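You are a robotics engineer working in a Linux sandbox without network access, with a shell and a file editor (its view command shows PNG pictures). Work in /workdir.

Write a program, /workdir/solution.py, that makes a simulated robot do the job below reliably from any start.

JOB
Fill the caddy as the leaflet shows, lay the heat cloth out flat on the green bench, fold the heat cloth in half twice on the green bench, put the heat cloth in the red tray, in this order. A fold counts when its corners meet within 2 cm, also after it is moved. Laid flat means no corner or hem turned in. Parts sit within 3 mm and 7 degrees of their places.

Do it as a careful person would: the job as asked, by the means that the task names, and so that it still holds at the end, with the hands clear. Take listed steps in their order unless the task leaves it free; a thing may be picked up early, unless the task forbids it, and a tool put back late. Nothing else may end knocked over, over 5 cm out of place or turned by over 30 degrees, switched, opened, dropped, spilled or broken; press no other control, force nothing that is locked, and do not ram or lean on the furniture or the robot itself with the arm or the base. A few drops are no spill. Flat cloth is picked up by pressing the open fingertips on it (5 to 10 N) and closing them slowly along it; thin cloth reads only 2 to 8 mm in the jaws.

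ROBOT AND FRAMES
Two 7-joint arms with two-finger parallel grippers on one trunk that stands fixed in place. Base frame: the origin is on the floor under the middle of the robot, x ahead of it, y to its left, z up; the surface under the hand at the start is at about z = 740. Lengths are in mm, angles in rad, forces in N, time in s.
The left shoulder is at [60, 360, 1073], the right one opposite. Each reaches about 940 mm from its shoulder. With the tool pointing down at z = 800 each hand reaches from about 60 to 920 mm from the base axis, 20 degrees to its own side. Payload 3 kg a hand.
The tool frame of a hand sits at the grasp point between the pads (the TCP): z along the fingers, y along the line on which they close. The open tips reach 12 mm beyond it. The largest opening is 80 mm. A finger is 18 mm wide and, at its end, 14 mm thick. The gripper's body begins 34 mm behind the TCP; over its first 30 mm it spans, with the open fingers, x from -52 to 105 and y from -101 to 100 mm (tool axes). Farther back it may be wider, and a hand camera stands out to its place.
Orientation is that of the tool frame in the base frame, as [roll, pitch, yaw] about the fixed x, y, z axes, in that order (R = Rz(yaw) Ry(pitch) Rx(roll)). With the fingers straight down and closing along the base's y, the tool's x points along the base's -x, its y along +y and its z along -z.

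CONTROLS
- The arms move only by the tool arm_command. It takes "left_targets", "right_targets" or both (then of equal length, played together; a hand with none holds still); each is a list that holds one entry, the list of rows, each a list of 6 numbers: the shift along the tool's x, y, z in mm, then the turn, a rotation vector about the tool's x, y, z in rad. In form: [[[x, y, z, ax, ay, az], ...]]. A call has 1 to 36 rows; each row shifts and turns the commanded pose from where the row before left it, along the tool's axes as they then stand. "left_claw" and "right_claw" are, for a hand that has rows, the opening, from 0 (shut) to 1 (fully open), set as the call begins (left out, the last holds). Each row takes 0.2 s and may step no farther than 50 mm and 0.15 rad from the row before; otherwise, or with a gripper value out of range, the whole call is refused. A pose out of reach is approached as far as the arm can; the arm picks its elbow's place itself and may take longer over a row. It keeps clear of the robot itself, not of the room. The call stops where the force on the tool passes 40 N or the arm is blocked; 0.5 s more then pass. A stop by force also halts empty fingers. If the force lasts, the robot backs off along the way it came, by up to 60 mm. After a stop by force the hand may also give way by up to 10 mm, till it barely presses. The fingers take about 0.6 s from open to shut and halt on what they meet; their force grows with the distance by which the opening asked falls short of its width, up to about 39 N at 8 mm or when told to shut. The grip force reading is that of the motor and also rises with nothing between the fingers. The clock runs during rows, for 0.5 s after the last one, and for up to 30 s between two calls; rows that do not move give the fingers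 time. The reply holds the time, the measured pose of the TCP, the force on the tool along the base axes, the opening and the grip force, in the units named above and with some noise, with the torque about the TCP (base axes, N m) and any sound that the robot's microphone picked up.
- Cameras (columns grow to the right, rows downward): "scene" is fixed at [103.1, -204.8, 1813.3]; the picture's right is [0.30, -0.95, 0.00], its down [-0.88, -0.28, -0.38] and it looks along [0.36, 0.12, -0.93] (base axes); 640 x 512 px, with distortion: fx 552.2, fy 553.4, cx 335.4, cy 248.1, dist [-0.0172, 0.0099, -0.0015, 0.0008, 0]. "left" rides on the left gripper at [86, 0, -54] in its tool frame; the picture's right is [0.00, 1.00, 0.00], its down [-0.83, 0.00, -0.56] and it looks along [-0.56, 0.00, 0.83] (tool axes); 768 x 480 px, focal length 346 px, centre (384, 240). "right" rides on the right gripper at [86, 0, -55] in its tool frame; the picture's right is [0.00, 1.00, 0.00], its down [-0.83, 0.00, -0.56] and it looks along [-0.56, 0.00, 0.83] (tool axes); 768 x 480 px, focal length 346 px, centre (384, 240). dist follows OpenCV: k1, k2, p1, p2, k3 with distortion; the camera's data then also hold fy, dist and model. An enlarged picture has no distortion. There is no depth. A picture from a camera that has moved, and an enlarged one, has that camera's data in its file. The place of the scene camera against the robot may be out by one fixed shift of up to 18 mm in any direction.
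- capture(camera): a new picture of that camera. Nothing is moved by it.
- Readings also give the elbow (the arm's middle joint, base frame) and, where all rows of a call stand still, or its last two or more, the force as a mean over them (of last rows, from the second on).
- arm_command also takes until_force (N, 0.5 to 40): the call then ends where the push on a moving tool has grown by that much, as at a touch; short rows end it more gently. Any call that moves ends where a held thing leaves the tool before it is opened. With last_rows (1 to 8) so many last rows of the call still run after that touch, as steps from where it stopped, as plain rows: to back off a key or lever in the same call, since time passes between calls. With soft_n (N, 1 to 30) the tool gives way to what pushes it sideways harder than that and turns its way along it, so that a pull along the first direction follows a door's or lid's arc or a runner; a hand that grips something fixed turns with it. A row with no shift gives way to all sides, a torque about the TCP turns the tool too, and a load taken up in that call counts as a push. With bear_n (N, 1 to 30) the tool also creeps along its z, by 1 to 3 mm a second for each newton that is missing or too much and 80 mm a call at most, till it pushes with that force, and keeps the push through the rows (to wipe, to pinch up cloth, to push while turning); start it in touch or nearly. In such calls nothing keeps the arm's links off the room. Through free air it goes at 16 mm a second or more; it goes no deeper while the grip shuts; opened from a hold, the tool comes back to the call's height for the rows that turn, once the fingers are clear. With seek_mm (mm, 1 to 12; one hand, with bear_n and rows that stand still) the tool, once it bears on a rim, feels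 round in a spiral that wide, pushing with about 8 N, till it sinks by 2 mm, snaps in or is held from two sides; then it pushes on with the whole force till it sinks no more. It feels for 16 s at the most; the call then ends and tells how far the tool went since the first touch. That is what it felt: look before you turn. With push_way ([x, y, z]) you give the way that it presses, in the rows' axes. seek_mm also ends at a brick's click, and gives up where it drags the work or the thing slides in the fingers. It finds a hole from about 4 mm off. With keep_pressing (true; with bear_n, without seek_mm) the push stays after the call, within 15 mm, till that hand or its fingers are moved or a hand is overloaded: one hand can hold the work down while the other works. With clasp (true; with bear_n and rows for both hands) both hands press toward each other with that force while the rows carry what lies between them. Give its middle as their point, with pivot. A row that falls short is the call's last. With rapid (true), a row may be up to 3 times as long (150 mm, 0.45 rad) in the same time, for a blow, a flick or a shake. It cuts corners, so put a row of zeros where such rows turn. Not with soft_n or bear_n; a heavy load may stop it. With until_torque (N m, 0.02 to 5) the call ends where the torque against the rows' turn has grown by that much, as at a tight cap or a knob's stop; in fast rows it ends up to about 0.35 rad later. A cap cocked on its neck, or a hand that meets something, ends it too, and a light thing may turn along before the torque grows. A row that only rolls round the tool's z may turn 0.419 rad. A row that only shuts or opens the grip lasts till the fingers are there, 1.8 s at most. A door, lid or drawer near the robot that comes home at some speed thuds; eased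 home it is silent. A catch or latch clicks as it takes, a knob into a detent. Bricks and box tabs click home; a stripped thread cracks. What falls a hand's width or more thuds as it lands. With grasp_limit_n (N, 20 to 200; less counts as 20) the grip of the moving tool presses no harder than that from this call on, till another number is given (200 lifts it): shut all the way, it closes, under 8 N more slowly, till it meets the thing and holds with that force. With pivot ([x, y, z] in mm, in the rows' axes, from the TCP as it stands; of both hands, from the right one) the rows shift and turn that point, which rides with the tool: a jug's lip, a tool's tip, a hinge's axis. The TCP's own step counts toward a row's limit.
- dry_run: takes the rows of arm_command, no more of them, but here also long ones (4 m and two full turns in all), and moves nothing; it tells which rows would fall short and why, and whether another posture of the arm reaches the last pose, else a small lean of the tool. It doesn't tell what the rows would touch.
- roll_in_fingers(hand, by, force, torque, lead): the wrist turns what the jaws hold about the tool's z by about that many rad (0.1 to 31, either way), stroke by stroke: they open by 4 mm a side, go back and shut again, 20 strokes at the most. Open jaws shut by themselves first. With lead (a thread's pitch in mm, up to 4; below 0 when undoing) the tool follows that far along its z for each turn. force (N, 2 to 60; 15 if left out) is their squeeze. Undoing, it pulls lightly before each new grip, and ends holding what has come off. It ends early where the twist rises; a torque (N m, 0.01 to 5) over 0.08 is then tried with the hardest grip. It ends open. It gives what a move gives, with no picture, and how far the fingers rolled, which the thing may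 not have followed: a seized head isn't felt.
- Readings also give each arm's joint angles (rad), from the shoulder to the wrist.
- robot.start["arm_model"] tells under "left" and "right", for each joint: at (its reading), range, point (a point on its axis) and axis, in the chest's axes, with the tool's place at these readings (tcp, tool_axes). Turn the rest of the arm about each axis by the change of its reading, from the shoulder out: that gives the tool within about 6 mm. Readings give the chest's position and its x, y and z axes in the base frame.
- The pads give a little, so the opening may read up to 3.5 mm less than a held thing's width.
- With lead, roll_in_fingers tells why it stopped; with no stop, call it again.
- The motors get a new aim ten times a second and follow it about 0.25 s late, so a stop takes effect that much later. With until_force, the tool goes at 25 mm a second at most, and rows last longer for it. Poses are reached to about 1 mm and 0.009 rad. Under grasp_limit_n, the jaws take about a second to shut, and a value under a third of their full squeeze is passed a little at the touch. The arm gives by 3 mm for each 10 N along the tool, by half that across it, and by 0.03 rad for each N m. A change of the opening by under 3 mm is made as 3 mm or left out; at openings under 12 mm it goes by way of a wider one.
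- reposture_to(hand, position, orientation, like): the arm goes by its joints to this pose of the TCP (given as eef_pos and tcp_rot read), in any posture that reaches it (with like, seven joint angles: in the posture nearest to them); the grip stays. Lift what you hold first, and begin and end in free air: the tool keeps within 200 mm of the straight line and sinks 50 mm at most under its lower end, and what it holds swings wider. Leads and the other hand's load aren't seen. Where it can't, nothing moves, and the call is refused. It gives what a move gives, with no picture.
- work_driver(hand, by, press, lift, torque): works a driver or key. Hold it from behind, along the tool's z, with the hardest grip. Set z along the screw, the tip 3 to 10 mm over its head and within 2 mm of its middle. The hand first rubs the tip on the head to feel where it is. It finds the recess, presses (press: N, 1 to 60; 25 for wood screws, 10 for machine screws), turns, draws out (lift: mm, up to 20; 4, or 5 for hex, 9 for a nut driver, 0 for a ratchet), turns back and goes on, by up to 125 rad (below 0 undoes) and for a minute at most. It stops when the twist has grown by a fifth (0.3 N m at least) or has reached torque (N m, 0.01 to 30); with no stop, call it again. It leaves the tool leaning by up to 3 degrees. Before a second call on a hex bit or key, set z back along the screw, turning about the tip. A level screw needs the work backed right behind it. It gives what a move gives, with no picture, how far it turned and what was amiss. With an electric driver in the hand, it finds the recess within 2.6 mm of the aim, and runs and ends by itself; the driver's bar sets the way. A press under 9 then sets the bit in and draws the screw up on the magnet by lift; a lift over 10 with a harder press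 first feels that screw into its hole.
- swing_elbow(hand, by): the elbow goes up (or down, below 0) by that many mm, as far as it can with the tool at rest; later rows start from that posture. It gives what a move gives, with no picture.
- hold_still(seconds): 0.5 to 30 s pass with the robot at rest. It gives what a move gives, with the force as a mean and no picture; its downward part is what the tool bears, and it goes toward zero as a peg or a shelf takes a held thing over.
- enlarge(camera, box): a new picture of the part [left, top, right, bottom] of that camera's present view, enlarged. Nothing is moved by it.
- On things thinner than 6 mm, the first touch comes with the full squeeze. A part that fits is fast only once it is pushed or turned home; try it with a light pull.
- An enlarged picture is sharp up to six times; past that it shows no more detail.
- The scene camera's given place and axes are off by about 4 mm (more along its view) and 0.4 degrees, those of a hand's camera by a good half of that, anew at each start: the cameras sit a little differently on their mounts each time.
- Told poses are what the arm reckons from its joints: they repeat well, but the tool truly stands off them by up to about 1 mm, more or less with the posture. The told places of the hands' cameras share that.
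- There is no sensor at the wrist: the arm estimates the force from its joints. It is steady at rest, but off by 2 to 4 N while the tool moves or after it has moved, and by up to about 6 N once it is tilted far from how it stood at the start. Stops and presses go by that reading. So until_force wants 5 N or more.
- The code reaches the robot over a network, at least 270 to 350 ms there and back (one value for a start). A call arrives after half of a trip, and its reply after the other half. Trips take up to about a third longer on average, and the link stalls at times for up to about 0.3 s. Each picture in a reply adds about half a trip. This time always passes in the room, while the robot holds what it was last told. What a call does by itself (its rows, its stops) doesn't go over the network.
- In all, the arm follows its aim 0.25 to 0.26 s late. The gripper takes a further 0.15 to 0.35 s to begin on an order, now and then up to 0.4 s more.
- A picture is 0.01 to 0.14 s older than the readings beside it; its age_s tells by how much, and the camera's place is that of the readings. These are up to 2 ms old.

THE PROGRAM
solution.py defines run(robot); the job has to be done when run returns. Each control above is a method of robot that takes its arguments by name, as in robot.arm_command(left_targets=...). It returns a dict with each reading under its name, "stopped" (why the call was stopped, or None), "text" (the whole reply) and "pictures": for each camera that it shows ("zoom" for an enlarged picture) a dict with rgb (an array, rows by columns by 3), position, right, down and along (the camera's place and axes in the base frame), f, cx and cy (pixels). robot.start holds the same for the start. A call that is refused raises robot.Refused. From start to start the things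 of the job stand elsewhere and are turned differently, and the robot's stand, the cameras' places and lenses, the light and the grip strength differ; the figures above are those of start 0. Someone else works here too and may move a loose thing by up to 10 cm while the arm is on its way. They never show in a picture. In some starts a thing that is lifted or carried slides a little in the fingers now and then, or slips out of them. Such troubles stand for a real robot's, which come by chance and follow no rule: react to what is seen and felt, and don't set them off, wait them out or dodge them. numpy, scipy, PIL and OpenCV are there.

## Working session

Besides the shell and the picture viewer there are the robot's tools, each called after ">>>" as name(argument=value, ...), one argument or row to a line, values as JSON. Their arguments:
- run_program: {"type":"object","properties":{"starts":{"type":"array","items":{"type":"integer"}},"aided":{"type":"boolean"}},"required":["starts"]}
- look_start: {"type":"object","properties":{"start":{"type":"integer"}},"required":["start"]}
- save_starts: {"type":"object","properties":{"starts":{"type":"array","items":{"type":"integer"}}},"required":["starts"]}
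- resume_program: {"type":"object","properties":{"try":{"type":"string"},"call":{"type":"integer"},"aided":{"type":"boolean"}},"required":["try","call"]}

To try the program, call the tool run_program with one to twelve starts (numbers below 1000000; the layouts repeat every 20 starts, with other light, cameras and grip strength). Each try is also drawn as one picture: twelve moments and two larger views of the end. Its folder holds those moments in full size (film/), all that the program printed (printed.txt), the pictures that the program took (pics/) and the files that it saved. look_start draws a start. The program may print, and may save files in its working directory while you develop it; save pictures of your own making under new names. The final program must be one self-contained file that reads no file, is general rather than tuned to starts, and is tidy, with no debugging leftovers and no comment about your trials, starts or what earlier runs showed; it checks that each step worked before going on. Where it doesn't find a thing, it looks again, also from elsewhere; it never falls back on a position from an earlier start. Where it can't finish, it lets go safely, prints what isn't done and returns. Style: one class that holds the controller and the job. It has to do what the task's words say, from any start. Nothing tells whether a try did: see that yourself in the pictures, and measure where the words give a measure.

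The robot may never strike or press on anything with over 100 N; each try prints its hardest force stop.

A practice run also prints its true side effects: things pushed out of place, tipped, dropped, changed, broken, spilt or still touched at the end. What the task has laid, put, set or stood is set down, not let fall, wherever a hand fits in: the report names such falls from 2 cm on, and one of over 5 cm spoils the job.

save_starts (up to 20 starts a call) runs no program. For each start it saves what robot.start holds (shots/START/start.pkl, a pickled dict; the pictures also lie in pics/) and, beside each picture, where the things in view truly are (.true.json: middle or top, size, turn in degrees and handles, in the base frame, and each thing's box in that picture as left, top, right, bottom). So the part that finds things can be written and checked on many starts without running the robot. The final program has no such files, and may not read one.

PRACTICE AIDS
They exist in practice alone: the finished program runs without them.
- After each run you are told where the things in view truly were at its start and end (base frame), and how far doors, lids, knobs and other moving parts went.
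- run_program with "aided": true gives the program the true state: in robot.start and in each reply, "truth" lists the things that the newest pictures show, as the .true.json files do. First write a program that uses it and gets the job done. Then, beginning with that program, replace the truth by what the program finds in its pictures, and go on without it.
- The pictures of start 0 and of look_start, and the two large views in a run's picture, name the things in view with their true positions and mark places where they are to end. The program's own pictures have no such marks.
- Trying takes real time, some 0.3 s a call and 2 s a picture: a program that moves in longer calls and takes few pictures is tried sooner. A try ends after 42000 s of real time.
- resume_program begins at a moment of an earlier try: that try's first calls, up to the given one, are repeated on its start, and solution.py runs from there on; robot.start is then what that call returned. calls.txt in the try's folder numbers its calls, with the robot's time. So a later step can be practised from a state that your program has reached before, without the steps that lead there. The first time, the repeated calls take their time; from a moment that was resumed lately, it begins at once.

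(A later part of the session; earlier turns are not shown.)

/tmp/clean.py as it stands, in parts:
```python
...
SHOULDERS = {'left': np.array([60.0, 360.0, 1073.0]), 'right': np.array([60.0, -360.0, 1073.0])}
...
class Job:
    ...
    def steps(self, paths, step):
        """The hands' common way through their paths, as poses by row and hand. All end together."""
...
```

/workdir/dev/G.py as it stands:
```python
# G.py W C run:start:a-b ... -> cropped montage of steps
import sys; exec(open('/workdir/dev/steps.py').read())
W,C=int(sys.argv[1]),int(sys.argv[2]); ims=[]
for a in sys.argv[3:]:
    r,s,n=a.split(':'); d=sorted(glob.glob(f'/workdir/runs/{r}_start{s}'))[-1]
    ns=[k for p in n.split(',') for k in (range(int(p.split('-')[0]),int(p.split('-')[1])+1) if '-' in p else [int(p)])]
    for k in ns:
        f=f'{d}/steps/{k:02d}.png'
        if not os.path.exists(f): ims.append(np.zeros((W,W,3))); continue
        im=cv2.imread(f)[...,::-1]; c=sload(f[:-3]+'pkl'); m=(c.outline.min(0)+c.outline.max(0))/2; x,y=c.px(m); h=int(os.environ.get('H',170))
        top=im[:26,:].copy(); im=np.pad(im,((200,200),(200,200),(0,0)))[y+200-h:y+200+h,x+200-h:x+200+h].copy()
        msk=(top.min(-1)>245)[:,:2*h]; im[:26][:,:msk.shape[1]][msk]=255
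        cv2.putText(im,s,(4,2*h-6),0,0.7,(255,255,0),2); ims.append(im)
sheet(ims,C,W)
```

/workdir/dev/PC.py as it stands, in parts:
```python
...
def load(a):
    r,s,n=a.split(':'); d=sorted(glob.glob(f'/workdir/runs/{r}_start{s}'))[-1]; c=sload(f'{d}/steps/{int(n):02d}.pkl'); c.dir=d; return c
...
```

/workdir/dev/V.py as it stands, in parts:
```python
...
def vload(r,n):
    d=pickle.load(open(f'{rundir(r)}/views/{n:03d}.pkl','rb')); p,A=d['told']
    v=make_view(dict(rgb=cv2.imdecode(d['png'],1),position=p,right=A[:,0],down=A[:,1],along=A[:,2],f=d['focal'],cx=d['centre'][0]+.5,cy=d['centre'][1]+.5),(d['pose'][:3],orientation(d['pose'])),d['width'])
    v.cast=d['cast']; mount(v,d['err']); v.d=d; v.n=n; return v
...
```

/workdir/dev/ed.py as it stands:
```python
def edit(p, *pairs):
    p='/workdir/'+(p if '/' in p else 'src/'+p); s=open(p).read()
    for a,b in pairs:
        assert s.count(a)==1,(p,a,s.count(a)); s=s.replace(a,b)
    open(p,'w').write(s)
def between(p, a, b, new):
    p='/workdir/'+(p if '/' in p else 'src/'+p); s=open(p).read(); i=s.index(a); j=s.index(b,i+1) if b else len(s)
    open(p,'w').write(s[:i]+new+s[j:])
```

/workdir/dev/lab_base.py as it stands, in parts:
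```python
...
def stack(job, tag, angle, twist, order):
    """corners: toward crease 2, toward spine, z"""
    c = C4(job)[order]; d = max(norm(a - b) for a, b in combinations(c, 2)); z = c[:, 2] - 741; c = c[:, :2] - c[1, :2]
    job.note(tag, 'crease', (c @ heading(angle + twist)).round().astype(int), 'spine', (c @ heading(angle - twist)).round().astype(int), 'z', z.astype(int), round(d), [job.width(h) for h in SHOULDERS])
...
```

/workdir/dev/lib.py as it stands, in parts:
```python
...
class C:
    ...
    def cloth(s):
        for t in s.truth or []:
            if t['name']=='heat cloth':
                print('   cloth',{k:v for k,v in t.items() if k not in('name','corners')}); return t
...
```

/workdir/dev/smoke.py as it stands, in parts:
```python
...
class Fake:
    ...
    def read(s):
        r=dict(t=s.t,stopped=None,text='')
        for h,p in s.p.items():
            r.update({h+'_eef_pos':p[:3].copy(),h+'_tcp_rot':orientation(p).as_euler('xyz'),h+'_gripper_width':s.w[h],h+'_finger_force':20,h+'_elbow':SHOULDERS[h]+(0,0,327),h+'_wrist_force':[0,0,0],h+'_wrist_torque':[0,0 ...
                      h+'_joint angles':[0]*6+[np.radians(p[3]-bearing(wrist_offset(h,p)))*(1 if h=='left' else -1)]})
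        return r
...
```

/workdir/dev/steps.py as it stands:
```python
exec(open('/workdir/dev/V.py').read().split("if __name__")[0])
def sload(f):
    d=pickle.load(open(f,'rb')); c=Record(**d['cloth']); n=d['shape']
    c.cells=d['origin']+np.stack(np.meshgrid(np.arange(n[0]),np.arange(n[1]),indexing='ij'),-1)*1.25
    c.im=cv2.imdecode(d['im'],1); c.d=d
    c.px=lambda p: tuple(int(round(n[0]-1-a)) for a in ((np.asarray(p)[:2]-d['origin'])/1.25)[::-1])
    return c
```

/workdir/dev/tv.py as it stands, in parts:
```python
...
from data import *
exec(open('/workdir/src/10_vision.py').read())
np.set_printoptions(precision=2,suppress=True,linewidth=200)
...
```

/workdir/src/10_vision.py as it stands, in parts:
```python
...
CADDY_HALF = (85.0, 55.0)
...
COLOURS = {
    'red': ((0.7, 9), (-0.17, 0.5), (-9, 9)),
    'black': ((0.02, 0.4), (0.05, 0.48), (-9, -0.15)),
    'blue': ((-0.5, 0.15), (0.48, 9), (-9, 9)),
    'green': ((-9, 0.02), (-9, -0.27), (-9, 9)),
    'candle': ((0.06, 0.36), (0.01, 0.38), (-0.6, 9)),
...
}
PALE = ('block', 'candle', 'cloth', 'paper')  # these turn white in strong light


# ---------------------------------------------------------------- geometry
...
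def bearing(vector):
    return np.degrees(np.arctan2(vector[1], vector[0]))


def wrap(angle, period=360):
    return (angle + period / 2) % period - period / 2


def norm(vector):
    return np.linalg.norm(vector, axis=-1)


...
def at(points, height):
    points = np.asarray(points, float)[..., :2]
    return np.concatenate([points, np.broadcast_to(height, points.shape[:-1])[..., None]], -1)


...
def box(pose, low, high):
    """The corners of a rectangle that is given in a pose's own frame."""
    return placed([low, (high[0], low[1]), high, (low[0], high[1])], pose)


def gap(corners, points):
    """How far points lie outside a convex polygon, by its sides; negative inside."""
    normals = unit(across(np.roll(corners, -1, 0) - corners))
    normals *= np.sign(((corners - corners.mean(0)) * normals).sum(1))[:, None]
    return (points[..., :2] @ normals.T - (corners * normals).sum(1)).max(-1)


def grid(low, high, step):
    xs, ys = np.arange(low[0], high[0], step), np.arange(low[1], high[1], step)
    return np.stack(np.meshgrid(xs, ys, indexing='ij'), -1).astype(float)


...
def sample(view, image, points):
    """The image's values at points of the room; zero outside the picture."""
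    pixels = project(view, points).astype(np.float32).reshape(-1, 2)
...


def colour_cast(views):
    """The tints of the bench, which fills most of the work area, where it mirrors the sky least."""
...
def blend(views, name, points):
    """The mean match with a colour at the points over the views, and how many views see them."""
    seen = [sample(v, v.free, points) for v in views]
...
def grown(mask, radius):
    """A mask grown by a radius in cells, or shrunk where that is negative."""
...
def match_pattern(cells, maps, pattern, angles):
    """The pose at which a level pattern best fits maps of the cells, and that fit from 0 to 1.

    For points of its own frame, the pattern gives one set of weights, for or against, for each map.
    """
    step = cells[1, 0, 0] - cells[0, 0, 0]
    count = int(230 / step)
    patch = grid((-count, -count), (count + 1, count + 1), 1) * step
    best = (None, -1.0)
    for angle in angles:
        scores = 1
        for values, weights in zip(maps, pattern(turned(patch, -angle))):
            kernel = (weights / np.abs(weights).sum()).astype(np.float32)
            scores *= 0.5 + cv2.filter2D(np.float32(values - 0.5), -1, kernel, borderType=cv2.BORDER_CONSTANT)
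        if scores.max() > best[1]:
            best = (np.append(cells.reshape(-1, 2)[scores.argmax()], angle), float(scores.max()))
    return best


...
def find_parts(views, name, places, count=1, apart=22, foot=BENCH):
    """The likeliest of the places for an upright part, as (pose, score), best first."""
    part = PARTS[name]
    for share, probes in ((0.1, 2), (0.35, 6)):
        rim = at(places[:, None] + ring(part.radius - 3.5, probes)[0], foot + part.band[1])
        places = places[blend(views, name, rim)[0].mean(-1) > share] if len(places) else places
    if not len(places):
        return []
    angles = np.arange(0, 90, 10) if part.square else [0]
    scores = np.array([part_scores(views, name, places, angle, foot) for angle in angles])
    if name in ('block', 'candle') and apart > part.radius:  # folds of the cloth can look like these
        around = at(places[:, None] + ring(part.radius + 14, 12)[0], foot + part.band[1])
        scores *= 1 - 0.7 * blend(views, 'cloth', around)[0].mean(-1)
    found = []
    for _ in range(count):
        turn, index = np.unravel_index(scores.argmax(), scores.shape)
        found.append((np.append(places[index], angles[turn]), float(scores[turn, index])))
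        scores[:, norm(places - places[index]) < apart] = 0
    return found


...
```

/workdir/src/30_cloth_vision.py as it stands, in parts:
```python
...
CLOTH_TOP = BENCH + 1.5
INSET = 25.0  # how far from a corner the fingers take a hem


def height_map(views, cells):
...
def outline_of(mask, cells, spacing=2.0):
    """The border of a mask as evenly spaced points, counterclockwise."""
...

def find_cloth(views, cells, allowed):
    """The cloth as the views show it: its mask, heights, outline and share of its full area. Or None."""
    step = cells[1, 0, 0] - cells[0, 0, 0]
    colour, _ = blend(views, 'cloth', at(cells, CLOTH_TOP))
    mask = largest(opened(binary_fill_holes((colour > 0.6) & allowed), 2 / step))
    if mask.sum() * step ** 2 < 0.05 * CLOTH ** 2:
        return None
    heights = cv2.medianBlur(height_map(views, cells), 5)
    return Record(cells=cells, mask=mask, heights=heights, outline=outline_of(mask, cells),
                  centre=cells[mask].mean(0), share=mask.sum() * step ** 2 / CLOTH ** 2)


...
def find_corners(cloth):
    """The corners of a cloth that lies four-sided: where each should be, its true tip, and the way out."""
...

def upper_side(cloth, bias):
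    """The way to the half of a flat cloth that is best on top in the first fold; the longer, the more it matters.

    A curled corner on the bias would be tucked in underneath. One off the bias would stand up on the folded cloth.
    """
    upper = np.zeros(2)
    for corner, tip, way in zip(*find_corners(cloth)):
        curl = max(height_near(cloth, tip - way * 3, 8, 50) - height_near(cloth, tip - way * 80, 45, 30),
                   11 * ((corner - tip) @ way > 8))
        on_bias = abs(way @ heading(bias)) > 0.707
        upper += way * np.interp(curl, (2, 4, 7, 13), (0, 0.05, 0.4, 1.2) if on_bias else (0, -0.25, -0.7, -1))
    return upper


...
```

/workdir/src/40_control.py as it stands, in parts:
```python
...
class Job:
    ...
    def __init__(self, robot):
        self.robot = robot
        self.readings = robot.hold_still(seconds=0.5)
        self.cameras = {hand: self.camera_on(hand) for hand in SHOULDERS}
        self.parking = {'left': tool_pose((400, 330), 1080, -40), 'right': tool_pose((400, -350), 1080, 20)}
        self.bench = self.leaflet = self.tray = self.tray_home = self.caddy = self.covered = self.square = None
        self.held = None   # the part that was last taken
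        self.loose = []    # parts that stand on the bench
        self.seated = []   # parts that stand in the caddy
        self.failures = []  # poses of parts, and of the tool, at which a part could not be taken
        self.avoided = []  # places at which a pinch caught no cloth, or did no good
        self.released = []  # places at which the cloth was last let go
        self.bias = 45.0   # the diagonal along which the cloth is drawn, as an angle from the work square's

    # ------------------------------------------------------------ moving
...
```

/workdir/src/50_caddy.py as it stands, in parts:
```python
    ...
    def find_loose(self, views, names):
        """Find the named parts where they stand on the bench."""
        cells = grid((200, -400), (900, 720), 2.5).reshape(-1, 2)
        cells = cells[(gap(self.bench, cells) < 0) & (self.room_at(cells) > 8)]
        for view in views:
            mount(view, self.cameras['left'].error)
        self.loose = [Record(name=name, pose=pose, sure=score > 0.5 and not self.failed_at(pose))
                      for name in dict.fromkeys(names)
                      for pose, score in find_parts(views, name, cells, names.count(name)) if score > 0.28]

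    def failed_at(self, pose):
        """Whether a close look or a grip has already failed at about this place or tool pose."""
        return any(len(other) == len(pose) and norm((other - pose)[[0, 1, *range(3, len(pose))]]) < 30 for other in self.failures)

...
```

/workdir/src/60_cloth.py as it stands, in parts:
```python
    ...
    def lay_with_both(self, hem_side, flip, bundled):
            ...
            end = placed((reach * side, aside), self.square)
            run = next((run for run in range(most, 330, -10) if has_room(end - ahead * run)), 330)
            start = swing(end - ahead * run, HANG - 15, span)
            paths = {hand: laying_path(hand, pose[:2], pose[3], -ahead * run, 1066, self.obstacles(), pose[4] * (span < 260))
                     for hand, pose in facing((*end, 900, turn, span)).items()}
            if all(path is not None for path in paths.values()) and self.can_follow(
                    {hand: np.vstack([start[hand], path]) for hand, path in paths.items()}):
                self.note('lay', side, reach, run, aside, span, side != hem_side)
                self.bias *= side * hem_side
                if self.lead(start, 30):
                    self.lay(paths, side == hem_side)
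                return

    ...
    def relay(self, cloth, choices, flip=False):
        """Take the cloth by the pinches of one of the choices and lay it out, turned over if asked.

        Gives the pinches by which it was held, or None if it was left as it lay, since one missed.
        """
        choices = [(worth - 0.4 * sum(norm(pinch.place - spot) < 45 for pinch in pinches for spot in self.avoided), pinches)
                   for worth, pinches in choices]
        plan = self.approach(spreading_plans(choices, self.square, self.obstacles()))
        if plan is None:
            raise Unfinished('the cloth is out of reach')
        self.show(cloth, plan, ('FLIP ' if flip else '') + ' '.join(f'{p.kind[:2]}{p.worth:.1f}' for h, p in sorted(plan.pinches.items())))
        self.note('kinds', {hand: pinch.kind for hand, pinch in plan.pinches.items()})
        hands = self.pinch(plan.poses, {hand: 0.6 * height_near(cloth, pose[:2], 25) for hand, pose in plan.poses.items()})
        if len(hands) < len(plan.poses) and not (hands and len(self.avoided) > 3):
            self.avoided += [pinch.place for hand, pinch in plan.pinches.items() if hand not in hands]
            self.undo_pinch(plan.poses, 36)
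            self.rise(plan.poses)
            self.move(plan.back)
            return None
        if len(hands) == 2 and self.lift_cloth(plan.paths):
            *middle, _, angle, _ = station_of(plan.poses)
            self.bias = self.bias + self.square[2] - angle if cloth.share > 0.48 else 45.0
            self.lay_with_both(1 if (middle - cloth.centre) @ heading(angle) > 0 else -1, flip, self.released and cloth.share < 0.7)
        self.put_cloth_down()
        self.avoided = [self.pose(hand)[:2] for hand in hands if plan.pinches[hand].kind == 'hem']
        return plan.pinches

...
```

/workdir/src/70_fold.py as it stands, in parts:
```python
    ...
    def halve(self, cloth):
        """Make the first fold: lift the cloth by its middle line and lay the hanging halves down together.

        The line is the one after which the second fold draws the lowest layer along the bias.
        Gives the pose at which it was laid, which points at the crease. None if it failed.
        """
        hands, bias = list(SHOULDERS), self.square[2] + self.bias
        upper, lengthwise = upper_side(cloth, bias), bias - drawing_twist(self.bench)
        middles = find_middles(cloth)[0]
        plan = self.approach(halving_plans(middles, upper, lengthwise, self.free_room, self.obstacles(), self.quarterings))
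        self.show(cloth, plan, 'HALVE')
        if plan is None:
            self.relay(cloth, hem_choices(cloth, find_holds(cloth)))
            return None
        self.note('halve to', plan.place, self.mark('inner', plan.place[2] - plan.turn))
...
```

```bash
cd /workdir && cat > dev/TX3.py <<'E'
import sys; exec(open('/workdir/dev/steps.py').read())
from scipy.signal.windows import tukey
out=pickle.load(open('/tmp/tx2.pkl','rb'))
def spec(o,mode):
    G=[]
    for im,fr in zip(o['ims'],o['free']):
        g=im.astype(np.float32)[:330,:330]; g=g-cv2.GaussianBlur(g,(0,0),8); s=np.median(np.abs(g))+1e-6
        G.append(np.clip(g/s,-4,4)*grown(fr[:330,:330],-8))
    w=np.r_[np.zeros(10),tukey(310,0.2),np.zeros(10)]; w=np.outer(w,w)
    if mode=='sum': return np.abs(np.fft.fft2(sum(G)*w))**2
    return sum(np.abs(np.fft.fft2(g*w))**2 for g in G)
S=np.array([spec(o,'sum') for o in out]); S/=S[:,10:40,10:40].mean((1,2))[:,None,None]
M=np.exp(np.log(S).mean(0))
print((M[20:27][:,-26:-19][:,::-1]).round(1)); print(M[20:27,20:27].round(1))
R=np.log(S[:,1:60][:,:,:-60:-1]/S[:,1:60,1:60]); acc=(R>0).mean(0)
for k in np.argsort(-np.abs(acc-0.5).ravel())[:10]: print(np.array(np.unravel_index(k,acc.shape))+1,acc.ravel()[k].round(2))
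def ratio(mask): return np.log((S[:,1:60][:,:,:-60:-1]*mask).sum((1,2))/(S[:,1:60,1:60]*mask).sum((1,2)))
I,J=np.meshgrid(np.arange(1,60),np.arange(1,60),indexing='ij')
feat=dict(peak=ratio((I==23)&(J==23)),peak3=ratio(np.exp(-((I-23)**2+(J-23)**2)/1.5)),low=ratio((abs(I-J)<=2)&(I+J>5)&(I+J<24)),line=ratio((abs(I-J)<=1)&(I+J>5)&(I+J<50)),
  diag=np.array([norm(o['Q'][0]-o['Q'][2])-norm(o['Q'][1]-o['Q'][3]) for o in out]),tips=np.array([norm(o['tips'][0]-o['tips'][2])-norm(o['tips'][1]-o['tips'][3]) for o in out]))
for k,f in feat.items(): print(k,(f>0).mean().round(3),np.percentile(f,[0,2,5,25,50,75]).round(2))
pickle.dump(feat,open('/tmp/feat.pkl','wb'))
for i in np.argsort(feat['line'])[:12]: print(out[i]['run'],out[i]['step'],out[i]['face'],out[i]['flat'],{k:round(float(f[i]),2) for k,f in feat.items()})
E
python dev/TX3.py
```

```text
[[ 4.3  0.7  0.5  0.5  0.4  0.6  0.8]
 [ 0.4  0.9  1.8  1.   0.8  0.3  0.5]
 [ 0.8  0.8  0.8  3.   4.6  0.7  0.4]
 [ 1.1  1.2  2.4  6.5 26.1  1.6  1.1]
 [ 3.1  1.1  8.  22.8 92.5  3.   1.4]
 [ 0.6  0.9  0.8  2.2  3.   1.4  0.5]
 [ 1.3  1.1  0.3  0.6  1.7  0.5  0.4]]
[[0.4 2.1 1.3 0.8 0.7 1.  0.6]
 [0.4 0.7 0.6 0.9 0.3 0.8 0.4]
 [1.1 0.3 0.4 0.5 0.2 0.5 1.9]
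 [2.1 1.7 0.8 0.9 0.5 0.5 1. ]
 [0.3 0.3 0.4 1.2 1.4 0.9 1.1]
 [0.5 0.1 0.2 0.5 0.9 0.3 0.5]
 [0.4 0.6 0.5 0.6 1.3 1.4 0.9]]
[23 24] 1.0
[16 16] 1.0
[24 24] 1.0
[17 11] 1.0
[12 19] 0.01
[ 4 24] 0.01
[ 4 20] 0.99
[24 22] 0.99
[ 3 25] 0.98
[24 20] 0.98
peak 0.917 [-3.57 -1.95 -0.24  0.89  1.97  2.98]
peak3 1.0 [1.4  1.72 1.86 2.33 3.04 3.31]
low 0.667 [-0.83 -0.57 -0.51 -0.1   0.18  0.72]
line 1.0 [0.37 0.61 0.81 1.15 1.31 1.43]
diag 0.75 [-25.65 -14.03  -7.56  -0.     4.02   7.06]
tips 0.796 [-14.97  -7.91  -5.07   1.31   7.19  11.54]
163_start472 13 1.0 False {'peak': 2.41, 'peak3': 2.59, 'low': 0.1, 'line': 0.37, 'diag': -17.17, 'tips': -4.63}
162_start423 03 1.0 True {'peak': 3.29, 'peak3': 3.23, 'low': -0.63, 'line': 0.42, 'diag': 5.19, 'tips': 9.09}
163_start472 14 1.0 False {'peak': 1.87, 'peak3': 2.87, 'low': 0.05, 'line': 0.42, 'diag': -12.47, 'tips': -0.3}
163_start472 15 1.0 False {'peak': 1.64, 'peak3': 3.16, 'low': 0.07, 'line': 0.52, 'diag': -10.07, 'tips': 1.62}
158_start360 03 1.0 True {'peak': 0.39, 'peak3': 3.12, 'low': -0.83, 'line': 0.57, 'diag': 6.24, 'tips': 6.66}
158_start363 08 -1.0 False {'peak': 1.28, 'peak3': 2.21, 'low': -0.54, 'line': 0.73, 'diag': 2.62, 'tips': 10.84}
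158_start363 07 -1.0 False {'peak': 1.2, 'peak3': 2.26, 'low': -0.59, 'line': 0.75, 'diag': 3.2, 'tips': 11.61}
158_start363 06 -1.0 False {'peak': 2.55, 'peak3': 2.37, 'low': -0.54, 'line': 0.75, 'diag': 6.57, 'tips': 15.24}
166_start491 03 1.0 False {'peak': 4.17, 'peak3': 3.59, 'low': 0.07, 'line': 0.77, 'diag': 16.88, 'tips': 17.87}
158_start363 09 -1.0 True {'peak': 1.04, 'peak3': 2.21, 'low': -0.52, 'line': 0.78, 'diag': 2.25, 'tips': 4.03}
168_start535 02 1.0 True {'peak': 1.58, 'peak3': 2.93, 'low': 0.08, 'line': 0.81, 'diag': 5.33, 'tips': 6.68}
166_start491 04 1.0 True {'peak': 2.63, 'peak3': 3.51, 'low': 0.18, 'line': 0.81, 'diag': 9.78, 'tips': 11.91}
```

```bash
cd /workdir && python - <<'E'
import sys; sys.path.insert(0,'dev')
from ed import *
edit('30_cloth_vision.py',
('''its mask, heights, outline and share of its full area. Or None."""''','''its mask, heights, shades, outline and share of its full area. Or None."""'''),
('''    return Record(cells=cells, mask=mask, heights=heights, outline=outline_of(mask, cells),
''','''    shades = sum(sample(view, weave(view), at(cells, CLOTH_TOP)) for view in views)
    return Record(cells=cells, mask=mask, heights=heights, shades=shades, outline=outline_of(mask, cells),
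'''),
('''def find_cloth(views, cells, allowed):''','''def weave(view):
    """Per pixel, the fine changes of brightness, with the strong ones cut off."""
    grey = np.log(view.rgb.mean(-1) + 10)
    return np.clip(grey - cv2.GaussianBlur(grey, (0, 0), 6), -0.1, 0.1) * view.free


def find_cloth(views, cells, allowed):'''),
('''def upper_side(cloth, bias):''','''def find_bias(cloth):
    """The direction of the flat cloth's diagonal that runs across the fine ribs of its weave."""
    step = cloth.cells[1, 0, 0] - cloth.cells[0, 0, 0]
    waves = np.stack(np.meshgrid(*(np.fft.fftfreq(count, step) for count in cloth.mask.shape), indexing='ij'), -1)
    strength = np.abs(np.fft.fft2(cloth.shades * grown(cloth.mask, -10)))
    return bearing(max(find_corners(cloth)[2], key=lambda way: strength[norm(waves * RIBS - way) < 0.15].max()))


def upper_side(cloth, bias):'''),
('''INSET = 25.0  # how far from a corner the fingers take a hem
''','''INSET = 25.0  # how far from a corner the fingers take a hem
RIBS = 9.7    # spacing of the ribs of the weave
'''))
edit('40_control.py',('''        self.bias = 45.0   # the diagonal along which the cloth is drawn, as an angle from the work square's
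''',''))
edit('60_cloth.py',('''                self.bias *= side * hem_side
''',''),('''            self.bias = self.bias + self.square[2] - angle if cloth.share > 0.48 else 45.0
''',''))
edit('70_fold.py',('hands, bias = list(SHOULDERS), self.square[2] + self.bias','hands, bias = list(SHOULDERS), find_bias(cloth)'))
E
grep -n "bias" src/*.py dev/smoke.py | cut -c1-140
cat > dev/TX4.py <<'E'
import sys; exec(open('/workdir/dev/steps.py').read())
out=pickle.load(open('/tmp/tx2.pkl','rb')); R=[]
for o in out:
    c=sload(f"/workdir/runs/{o['run']}/steps/{o['step']}.pkl"); V=[vload(o['run'],c.d['view']-k) for k in range(3)]
    c.shades=sum(sample(v,weave(v),at(c.cells,CLOTH_TOP)) for v in V)
    waves = np.stack(np.meshgrid(*(np.fft.fftfreq(count, 1.25) for count in c.mask.shape), indexing='ij'), -1)
    st = np.abs(np.fft.fft2(c.shades * grown(c.mask, -10))); s=[st[norm(waves*RIBS-w)<0.15].max() for w in find_corners(c)[2]]
    R.append((abs(wrap(find_bias(c)-bearing(o['X'][1]-o['X'][3]),180)),max(s)/min(s)))
R=np.array(R); print(R[:,0].max(),np.percentile(R[:,1],[0,2,10,50]))
E
python dev/TX4.py; sed -n '/def flaw_at/,/def find_bias/p' src/30_cloth_vision.py;  sed -n '/^def track/,/^def smoothing_path/p;/^def pat/,/^def rubbing_plans/p' src/35_cloth_plans.py | head -90
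```

```text
src/30_cloth_vision.py:233:def find_bias(cloth):
src/30_cloth_vision.py:241:def upper_side(cloth, bias):
src/30_cloth_vision.py:244:    A curled corner on the bias would be tucked in underneath. One off the bias would stand up on the folded clot
src/30_cloth_vision.py:250:        on_bias = abs(way @ heading(bias)) > 0.707
src/30_cloth_vision.py:251:        upper += way * np.interp(curl, (2, 4, 7, 13), (0, 0.05, 0.4, 1.2) if on_bias else (0, -0.25, -0.7, -1))
src/70_fold.py:7:        The line is the one after which the second fold draws the lowest layer along the bias.
src/70_fold.py:10:        hands, bias = list(SHOULDERS), find_bias(cloth)
src/70_fold.py:11:        upper, lengthwise = upper_side(cloth, bias), bias - drawing_twist(self.bench)
dev/smoke.py:46:    job.see_cloth=lambda p: c; job.see_corner=lambda *a: 30; job.released=[]; upper_side=lambda *a: np.array(eval(os.environ
1.9448285559135456 [2.58 3.   3.37 4.72]
def flaw_at(cloth, place, way, lack):
    """What is amiss at a place on the outline: how much cloth is lacking there, and how far it stands up.

    It is a tent if it also stands up well inside the hem's proper line, and a curl otherwise.
    """
    edge, behind = (height_near(cloth, place - way * depth, 6, 50) for depth in (6, max(25 - lack, 10)))
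    thickness = height_near(cloth, place - way * 8, 20)
    height, tent = min(max(edge, behind), 2 * thickness + 3), behind > 8 and thickness > 6.5
    high = cloth.mask & (norm(cloth.cells - place) < 36) & (cloth.heights > 0.75 * height)
    if tent and high.any():
        place = place + across(way) * ((cloth.cells[high].mean(0) - place) @ across(way))
    return Record(place=place, way=way, lack=lack, height=height, tent=tent, thickness=thickness)


def find_flaws(cloth):
    """Where the cloth falls short of a full square or stands up, worst first, each with the way to its hem's middle.

    Of two opposite hems that may be the cause of a lack, the one that is turned in is the thicker.
    """
    tree, (corners, tips, ways) = KDTree(cloth.outline), find_corners(cloth)
    ends = np.where(norm(tips - corners)[:, None] > 9, corners, tips)
    sides = np.roll(ends, -1, 0) - ends
    lacks = np.maximum(CLOTH - 2 - norm(sides), 0)
    shares = np.linspace(0.1, 0.9, 17)[:, None]
    at_corners, at_hems = [], []
    for index, (corner, end, side) in enumerate(zip(corners, ends, sides)):
        outward = -across(unit(side))
        hem = end + side * shares + outward * np.interp(shares, (0, 1), lacks[[index - 1, index - 3]])
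        for flaws, points, way, most, highest in ((at_corners, corner[None], ways[index], 8, 8.5), (at_hems, hem, outward, 10, 14)):
            depths, nearest = tree.query(points)
            depths *= value_at(cloth, cloth.mask, points) < 0.5
            found = [flaw_at(cloth, place, unit(point - place + 10 * way) if depth else way, depth)
                     for point, place, depth in zip(points, cloth.outline[nearest], depths)]
            sizes = np.array([max(flaw.lack / most, flaw.height / highest) for flaw in found])
            weights = np.cumsum(sizes ** 3 * (sizes > 1))
            if weights[-1]:
                flaws.append(found[np.searchsorted(weights, weights[-1] / 2)])
    for flaw in at_corners:  # a tip that stands upright is too thin to show its height
        flaw.height = max(flaw.height, 9.5 * (8 < flaw.lack < 15))
    flaws = at_corners + [flaw for flaw in at_hems if flaw.thickness > 4.5 or not any(
        flaw.way @ other.way < -0.95 and other.thickness >= flaw.thickness + 2 for other in at_hems)]
    for flaw in flaws:
        hem = unit(sides[np.abs(sides @ flaw.way).argmin()])
        flaw.hem = hem * np.sign((cloth.centre - flaw.place) @ hem)
    return sorted(flaws, key=lambda flaw: -max(flaw.lack, flaw.height) * min(flaw.thickness + 1, 8))


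def side_lengths(corners):
    return norm(np.roll(corners, -1, 0) - corners)


def is_flat(cloth, blunt):
    """Whether the cloth is a full square, with straight hems, and corners that a curl makes no more than so blunt."""
    corners, tips, _ = find_corners(cloth)
    hems = np.linspace(corners, np.roll(corners, -1, 0), 40)
    lacks = KDTree(cloth.outline).query(hems)[0] * (value_at(cloth, cloth.mask, hems) < 0.5)
    return (side_lengths(corners).min() > CLOTH - 9 and side_lengths(tips).min() > CLOTH - 13
            and lacks.max() < blunt and lacks[3:-3].max() < 8.5)


def find_bias(cloth):
def pat(ahead, rise):
    """Stations (ahead, rise) at which shut fingertips come down gently to a rise and stay there a while."""
    return [(ahead, rise + more) for more in (2, 1.1, 0.4, 0, 0, 0)]


def track(place, way, stations):
def track(place, way, stations):
    """The points, with their heights over the bench, of stations (ahead, rise) from a place on."""
    """The points, with their heights over the bench, of stations (ahead, rise) from a place on."""
    return np.array([np.r_[place + way * ahead, rise] for ahead, rise in stations])
    return np.array([np.r_[place + way * ahead, rise] for ahead, rise in stations])




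def smoothing_path(pose, way):
def smoothing_path(pose, way):
    """The way of shut fingertips that presses a hem flat which was let go at a pose, and draws the cloth taut."""
    stations = [(-10, 22), (-12, 12), (-17, 6)] + pat(-20, 0.7) + [(12, 0.9), (12, 0.9)]
    return pose + np.pad(track(0, way, stations), ((0, 0), (0, 3)))


def stroking(flaw):
    """The track of shut fingertips that opens what is turned in on top: a light stroke that lingers on its crease."""
    creases = [spot for spot in (-24, -15, -6, 3, 12) if min(flaw.lack, 20) - 30 < spot < flaw.lack - 3]
    pats = [station for spot in creases for station in pat(spot, 1.4) + [(spot, 3.4)]]
    return track(flaw.place, flaw.way, [(-flaw.lack - 30, 3.4)] + pats + [(flaw.lack + 14, 3.4)])


def pressing(flaw):
    """The track of shut fingertips that draws out a tent or a pleat, which would roll under if stroked.

    The ridge of a tent is pressed inward and down, first beside the flaw, where it is more open.
    """
    if flaw.lack >= 20:
        return track(flaw.place, flaw.way, [(-20, 12)] + pat(-20, 0.5) + [(min(flaw.lack, 40) - 18, 0.5)])
    ridge, height = min(1.2 * flaw.lack - 18, 0), max(flaw.height, 8)
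    press = [(ridge, height + 6), (ridge - 1, height), (0.3 * ridge - 12, 0.55 * height)] + pat(-17, 0.7)
    pull = [(flaw.lack * share - 17, 0.9) for share in (0.25, 0.5, 0.75, 1, 1, 1)]
    return np.vstack([track(flaw.place + flaw.hem * 24, flaw.way, press + [(-17, height + 6)]),
                      track(flaw.place, flaw.way, press + pull)])


def rubbing_plans(cloth, spots, way, points):
```

```bash
cd /workdir && awk '/^\[1(3[5-9]|[4-8])[0-9]*\]/' runs/169_start575/log.txt | grep -E "flaws|rubbed|stopped" | awk -F'[][]' '$2>1300' | cut -c1-260;  H=190 python dev/G.py 256 6 169:576:8-22 169:550:12-20 2>&1 | tail -3
```

```text
[1356] flaws False [(([668.,  59.]), 30, 11, 11, 'T', 0), (([642.,  76.]), 3, 17, 12, '', 0), (([682.,  36.]), 11, 11, 11, 'T', 0), (([363.,  85.]), 2, 9, 6, '', 0)]
[1388] rubbed ([[392, 99, 753], [366, -230, 742], [693, -238, 741], [674, 58, 742]], [285, 297, 327, 330, 422, 452])
[1401] flaws False [(([690.,  76.]), 22, 7, 7, '', 1), (([387.,  92.]), 3, 10, 8, '', 0)]
[1438] rubbed ([[386, 102, 750], [366, -230, 742], [693, -238, 741], [674, 58, 742]], [291, 297, 327, 333, 422, 458])
[1450] flaws False [(([692.,  73.]), 22, 7, 7, '', 1)]
[1518] flaws False [(([365.,  71.]), 23, 11, 13, 'T', 0), (([671.,  -6.]), 7, 19, 19, '', 0), (([660.,  80.]), 8, 17, 17, '', 0), (([593.,  80.]), 1, 15, 14, 'T', 0), (([ 674., -248.]), 9, 14, 15, '', 0)]
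[1558] rubbed ([[659, 88, 755], [670, -246, 758], [346, -246, 748], [363, 74, 769]], [297, 321, 324, 334, 444, 458])
[1571] flaws False [(([355.,  81.]), 10, 27, 23, 'T', 1), (([ 675., -249.]), 8, 19, 19, '', 0), (([671.,  -6.]), 5, 19, 19, '', 0), (([660.,  78.]), 8, 17, 17, '', 0), (([594.,  78.]), 2, 15, 14, 'T', 0)]
[1608] rubbed ([[660, 87, 755], [679, -247, 748], [346, -246, 748], [363, 75, 769]], [298, 322, 333, 335, 452, 458])
[1622] flaws False [(([354.,  80.]), 10, 25, 21, 'T', 1), (([669.,  13.]), 7, 19, 19, '', 0), (([662.,  79.]), 7, 17, 17, '', 0)]
[1684] rubbed ([[682, 84, 741], [679, -247, 748], [346, -245, 748], [366, 75, 769]], [317, 321, 331, 333, 450, 470])
[1697] flaws False [(([358.,  82.]), 10, 25, 23, 'T', 1)]
[1738] rubbed ([[682, 84, 741], [679, -247, 748], [346, -245, 748], [373, 67, 755]], [310, 313, 331, 333, 438, 470])
[1751] flaws False [(([362.,  79.]), 17, 15, 15, 'T', 1)]
[1792] rubbed ([[676, 87, 741], [675, -246, 748], [343, -239, 748], [375, 66, 746]], [302, 307, 332, 333, 433, 466])
```

View /workdir/v/m.png

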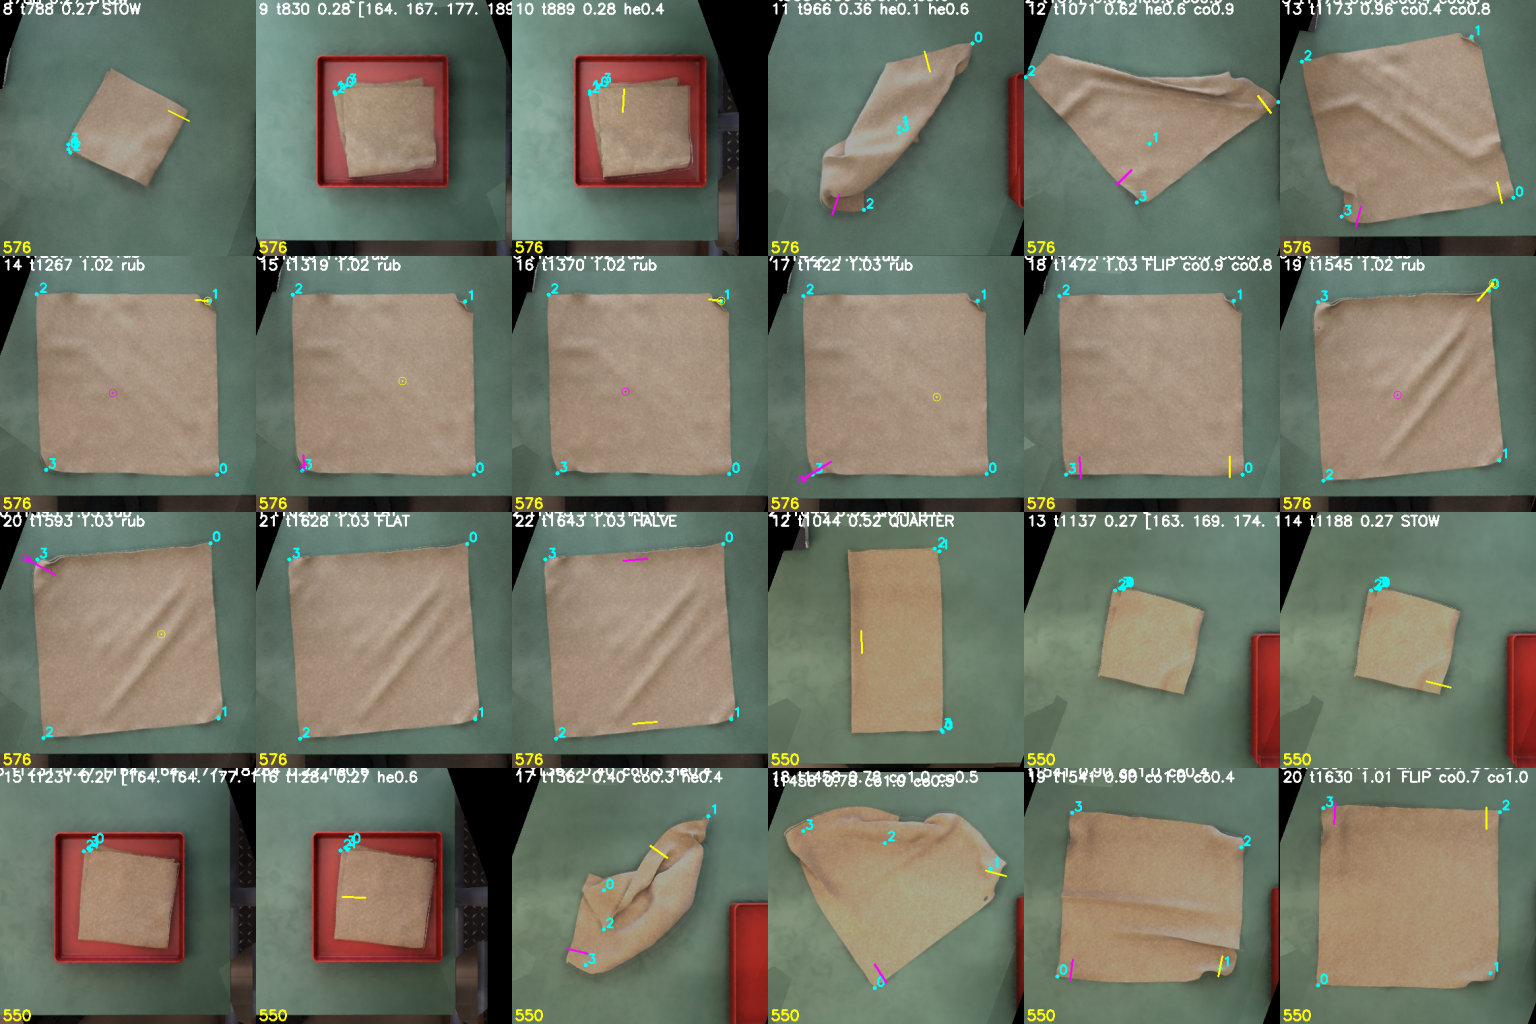

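```bash
cd /workdir && cat > dev/RG.py <<'E'
import glob,re,numpy as np,itertools
rows=[]
for run in (155,156,158,162,163,166,167,168,169):
    for d in sorted(glob.glob(f'/workdir/runs/{run}_start*')):
        try: L=open(d+'/log.txt').read().split('\n')
        except: continue
        cur=None; st=False
        for l in L:
            if 'quarter to' in l: st=False
            if '] drawn' in l: st=True
            m=re.search(r"FOLDED (\d+)\.0 (\w+) \[(.*?)\] .*\((\[\[.*\]\]), \[(\d+)\]\)",l)
            if 'FOLDED' in l: cur=None
            if m and m[1]=='165':
                X=np.array(eval(m[4])); d2=max(np.hypot(*(a-b)[:2]) for a,b in itertools.combinations(X,2))
                cur=(int(m[5]),round(d2),st)
                if m[2]=='False' and int(m[5])<27: rows.append((99,)+cur+(m[3].replace('.','').replace(' ','/'),))
            m=re.search(r"ragged \d+ \[.*\] -?\d+ ([\d.]+) ([\d.]+)",l)
            if m and cur: rows.append((float(m[1]),)+cur+(int(float(m[2])),)); cur=None
for st in (True,False):
    print('TRAY' if st else 'BENCH',' '.join(f'{r[0]:.0f}:{r[1]}/{r[2]}(h{r[4]})' for r in sorted(rows,key=lambda r:r[0]) if r[3]==st))
E
python dev/RG.py; sed -n '/^def is_oblong/,$p' src/30_cloth_vision.py
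```

```text
TRAY 5:9/8(h11) 7:10/8(h11) 7:14/12(h9) 8:11/7(h10) 8:8/6(h14) 8:14/11(h10) 9:9/8(h13) 9:6/5(h15) 9:10/10(h15) 9:12/3(h15) 10:8/7(h8) 10:9/9(h13) 11:7/7(h17) 11:14/8(h17) 11:11/8(h11) 12:11/8(h12) 12:11/8(h12) 12:16/16(h15) 13:11/9(h17) 13:12/5(h19) 13:11/7(h19) 13:18/14(h13) 14:11/10(h14) 14:11/11(h14) 14:27/24(h20) 14:17/14(h20) 15:14/13(h12) 15:17/12(h17) 15:21/14(h17) 15:16/14(h17) 16:20/20(h17) 16:14/13(h12) 18:20/18(h9) 18:13/12(h15) 19:17/13(h20) 19:22/16(h20) 19:16/16(h15) 19:21/19(h17) 20:20/16(h14) 23:24/23(h15) 26:20/19(h8) 99:17/17(h/92/173/186/193) 99:24/22(h164/164/177/181) 99:24/24(h163/168/174/188)
BENCH 7:14/12(h9) 8:10/9(h9) 8:9/4(h10) 9:7/6(h11) 10:10/7(h8) 10:12/11(h9) 10:7/6(h8) 10:12/3(h12) 10:12/4(h12) 10:11/9(h10) 10:10/7(h9) 10:9/9(h10) 11:10/7(h10) 11:11/10(h9) 11:9/8(h9) 11:9/9(h10) 11:14/14(h12) 11:8/6(h11) 12:10/9(h10) 12:17/14(h10) 12:10/9(h9) 12:14/14(h11) 12:9/5(h12) 13:13/13(h8) 13:12/12(h8) 13:10/10(h7) 13:15/13(h12) 14:11/6(h14) 14:11/11(h9) 15:26/26(h15) 15:22/18(h8) 15:26/26(h14) 15:13/13(h12) 15:11/11(h10) 15:26/26(h14) 15:10/10(h11) 15:22/21(h13) 15:15/13(h8) 15:12/11(h10) 16:19/16(h11) 16:15/12(h15) 16:12/11(h11) 17:28/24(h19) 17:17/14(h14) 17:13/13(h9) 18:17/16(h11) 18:19/15(h13) 18:23/16(h17) 18:16/13(h15) 19:19/17(h10) 19:17/16(h15) 19:22/22(h12) 19:16/13(h15) 20:19/17(h12) 20:17/17(h9) 21:19/13(h19) 21:21/17(h14) 22:19/17(h12) 23:21/20(h9) 23:20/18(h19) 23:25/24(h11) 24:21/20(h9) 25:21/21(h9) 25:25/25(h8) 26:28/27(h12) 27:22/18(h19) 28:29/28(h11) 29:27/26(h10) 30:37/34(h10) 30:38/36(h10) 32:31/30(h11) 37:36/36(h12) 99:25/24(h166/170/176/184) 99:23/23(h162/165/176/186)
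def is_oblong(cloth, length):
    """Whether the cloth is a rectangle of half its width and a length."""
    corners, tips, _ = find_corners(cloth)
    excess = np.sort(side_lengths(corners)) - np.repeat((CLOTH / 2, length), 2)
    return -8 < excess.min() and excess.max() < 16 and norm(tips - corners).max() < 40


def loose_corners(cloth, crease):
    """The corners of a folded cloth that lie opposite the direction of the crease: their tips, ways out and heights."""
    return [Record(place=tip, way=way, height=min(height_near(cloth, tip - way * 14, 14, 85), 20))
            for _, tip, way in zip(*find_corners(cloth)) if way @ heading(crease) < -0.4]


def raggedness(view, corner, floor):
    """About how far the layers of a loose corner are apart, over a floor at a height.

    It shows in how blunt and how notched the corner is, and in the span of the tips that stick out of it.
    """
    cells = grid(corner.place - 100, corner.place + 100, 0.5)
    mask = largest(opened(blend([view], 'cloth', at(cells, BENCH + 4))[0] > 0.5, 1))
    if mask.mean() < 0.02:
        return np.inf
    outline = outline_of(mask, cells, 1.0)
    outline = outline - outline[(outline @ corner.way).argmax()]
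    near = np.float32(outline[norm(outline) < 55])
    notch = -gap(cv2.convexHull(near)[:, 0], near).min()
    frames = (turned(near, turn - bearing(corner.way)) for turn in range(20, 71))
    blunt = min(points.max(0).sum() - points.sum(1).max() for points in frames)
    tips = outline[find_tips(outline, 4, 140)[1] & (norm(outline) < 45)]
    return max(blunt + 2 * notch, np.hypot(norm(tips[:, None] - tips).max(initial=0), corner.height - floor - 2))
```

```bash
cd /workdir && cat > dev/BK2.py <<'E'
import sys; sys.path.insert(0,'/workdir/dev')
from V import *
import V as VV
from multiprocessing import Pool
import re
cv2.setNumThreads(1)
def f(d):
    r=d.split('/')[-2]
    views=[vload(r,n) for n in range(1,7)]
    T=[t for v in views for t in (v.d['truth'] or []) if 'black' in t.get('name','')]
    if not T: return
    c=colour_cast(views)
    for v in views: v.cast=c
    k=vload(r,7).d['known']; cells=grid((200,-400),(900,720),2.5).reshape(-1,2)
    room=np.min([gap(box(k['caddy'],np.negative(CADDY_HALF),CADDY_HALF),cells),gap(box(k['leaflet'],(0,-210),(193,210)),cells),gap(box(k['tray'],(-115,-115),(115,115)),cells)],0)
    cells=cells[(gap(k['bench'],cells)<0)&(room>8)]; o=[]
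    for lim in (-0.15,0.0,0.15):
        COLOURS['black']=((0.02,0.4),(0.05,0.48),(-9,lim))
        for v in views: v.maps={}
        F=find_parts(views,'black',cells,4); near=[norm(p[:2]-T[0]['middle'][:2])<12 for p,s in F]
        o.append((max([s for (p,s),n in zip(F,near) if n],default=0),max([s for (p,s),n in zip(F,near) if not n],default=0)))
    return r,o
L=[d for run in (152,155,156,163,166,167,168,169) for d in glob.glob(f'/workdir/runs/{run}_start*/views')]
with Pool(2) as P: R=[r for r in P.map(f,L) if r]
A=np.array([o for _,o in R]); print(len(R))
for k in range(3): print(k,'true',np.sort(A[:,k,0])[:6],'false',np.sort(A[:,k,1])[-4:],'margin',np.sort(A[:,k,0]-A[:,k,1])[:6])
E
time python dev/BK2.py
```

```text
multiprocessing.pool.RemoteTraceback: 
"""
Traceback (most recent call last):
  File "/workdir/dev/BK2.py", line 20, in f
    F=find_parts(views,'black',cells,4); near=[norm(p[:2]-T[0]['middle'][:2])<12 for p,s in F]
                                                          ~~~~^^^^^^^^^^
KeyError: 'middle'
"""

The above exception was the direct cause of the following exception:

Traceback (most recent call last):
  File "/workdir/dev/BK2.py", line 24, in <module>
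    with Pool(2) as P: R=[r for r in P.map(f,L) if r]
                                     ~~~~~^^^^^
KeyError: 'middle'

real	0m4.922s
user	0m8.469s
sys	0m0.611s
```

```bash
cd /workdir && python - <<'E'
import pickle
print([t for t in pickle.load(open('runs/169_start583/views/002.pkl','rb'))['truth'] if 'black' in t['name']])
E
sed -i "s/T\[0\]\['middle'\]\[:2\]/np.array([v for k,v in T[0].items() if isinstance(v,list) and len(v)==3][0][:2])/" dev/BK2.py; time python dev/BK2.py
```

```text
[{'name': 'black stringer tube', 'centre': [669.0, 171.0, 797.0], 'size': [22.0, 22.0, 114.0], 'yaw': -62.0, 'tilt': 0, 'foot_top_z': [740.0, 854.0]}]
96
0 true [0.43 0.44 0.47 0.48 0.49 0.5 ] false [0.51 0.54 0.54 0.55] margin [-0.06 -0.05 -0.02  0.01  0.07  0.07]
1 true [0.44 0.46 0.47 0.49 0.5  0.51] false [0.51 0.54 0.54 0.55] margin [-0.04 -0.01 -0.    0.06  0.07  0.08]
2 true [0.43 0.46 0.47 0.49 0.5  0.51] false [0.51 0.54 0.54 0.55] margin [-0.04 -0.02  0.06  0.07  0.07  0.07]
real	1m48.229s
user	3m20.913s
sys	0m10.758s
```

```bash
cd /workdir && python - <<'E'
import sys; sys.path.insert(0,'dev')
from ed import *
edit('10_vision.py',
("'black': ((0.02, 0.4), (0.05, 0.48), (-9, -0.15)),","'black': ((0.02, 0.4), (0.05, 0.48), (-9, 0.1)),"),
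("""PALE = ('block', 'candle', 'cloth', 'paper')  # these turn white in strong light
""","""PALE = ('block', 'candle', 'cloth', 'paper')  # these turn white in strong light
LOOKALIKES = {'block': 'cloth', 'candle': 'cloth', 'black': 'black'}  # wide patches of these can pass for a part
"""),
("""    if name in ('block', 'candle') and apart > part.radius:  # folds of the cloth can look like these
""","""    if name in LOOKALIKES and apart > part.radius:
"""),
("scores *= 1 - 0.7 * blend(views, 'cloth', around)[0].mean(-1)","scores *= 1 - 0.7 * blend(views, LOOKALIKES[name], around)[0].mean(-1)"),
("borderType=cv2.BORDER_CONSTANT)","borderType=cv2.BORDER_REPLICATE)"))
edit('50_caddy.py',
('''        """Find the named parts where they stand on the bench."""
''','''        """Find the named parts where they stand on the bench. Places that have failed before come last."""
        def likeliest(name):
            found = [Record(name=name, pose=pose, sure=score > 0.5 and not self.failed_at(pose))
                     for pose, score in find_parts(views, name, cells, names.count(name) + 2) if score > 0.28]
            return sorted(found, key=lambda part: self.failed_at(part.pose))[:names.count(name)]

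'''),
('''        self.loose = [Record(name=name, pose=pose, sure=score > 0.5 and not self.failed_at(pose))
                      for name in dict.fromkeys(names)
                      for pose, score in find_parts(views, name, cells, names.count(name)) if score > 0.28]
''','''        self.loose = [part for name in dict.fromkeys(names) for part in likeliest(name)]
'''),
('''        """Whether a close look or a grip has already failed at about this place or tool pose."""
        return any(''','''        """How often a close look or a grip has already failed at about this place or tool pose."""
        return sum('''))
E
sed -i 's/for lim in (-0.15,0.0,0.15)/for lim in (0.1,)/; s/for k in range(3): print/for k in range(1): print/' dev/BK2.py; python dev/BK2.py
```

```text
96
0 true [0.41 0.45 0.46 0.46 0.47 0.47] false [0.38 0.38 0.39 0.42] margin [0.16 0.17 0.18 0.18 0.18 0.2 ]
```

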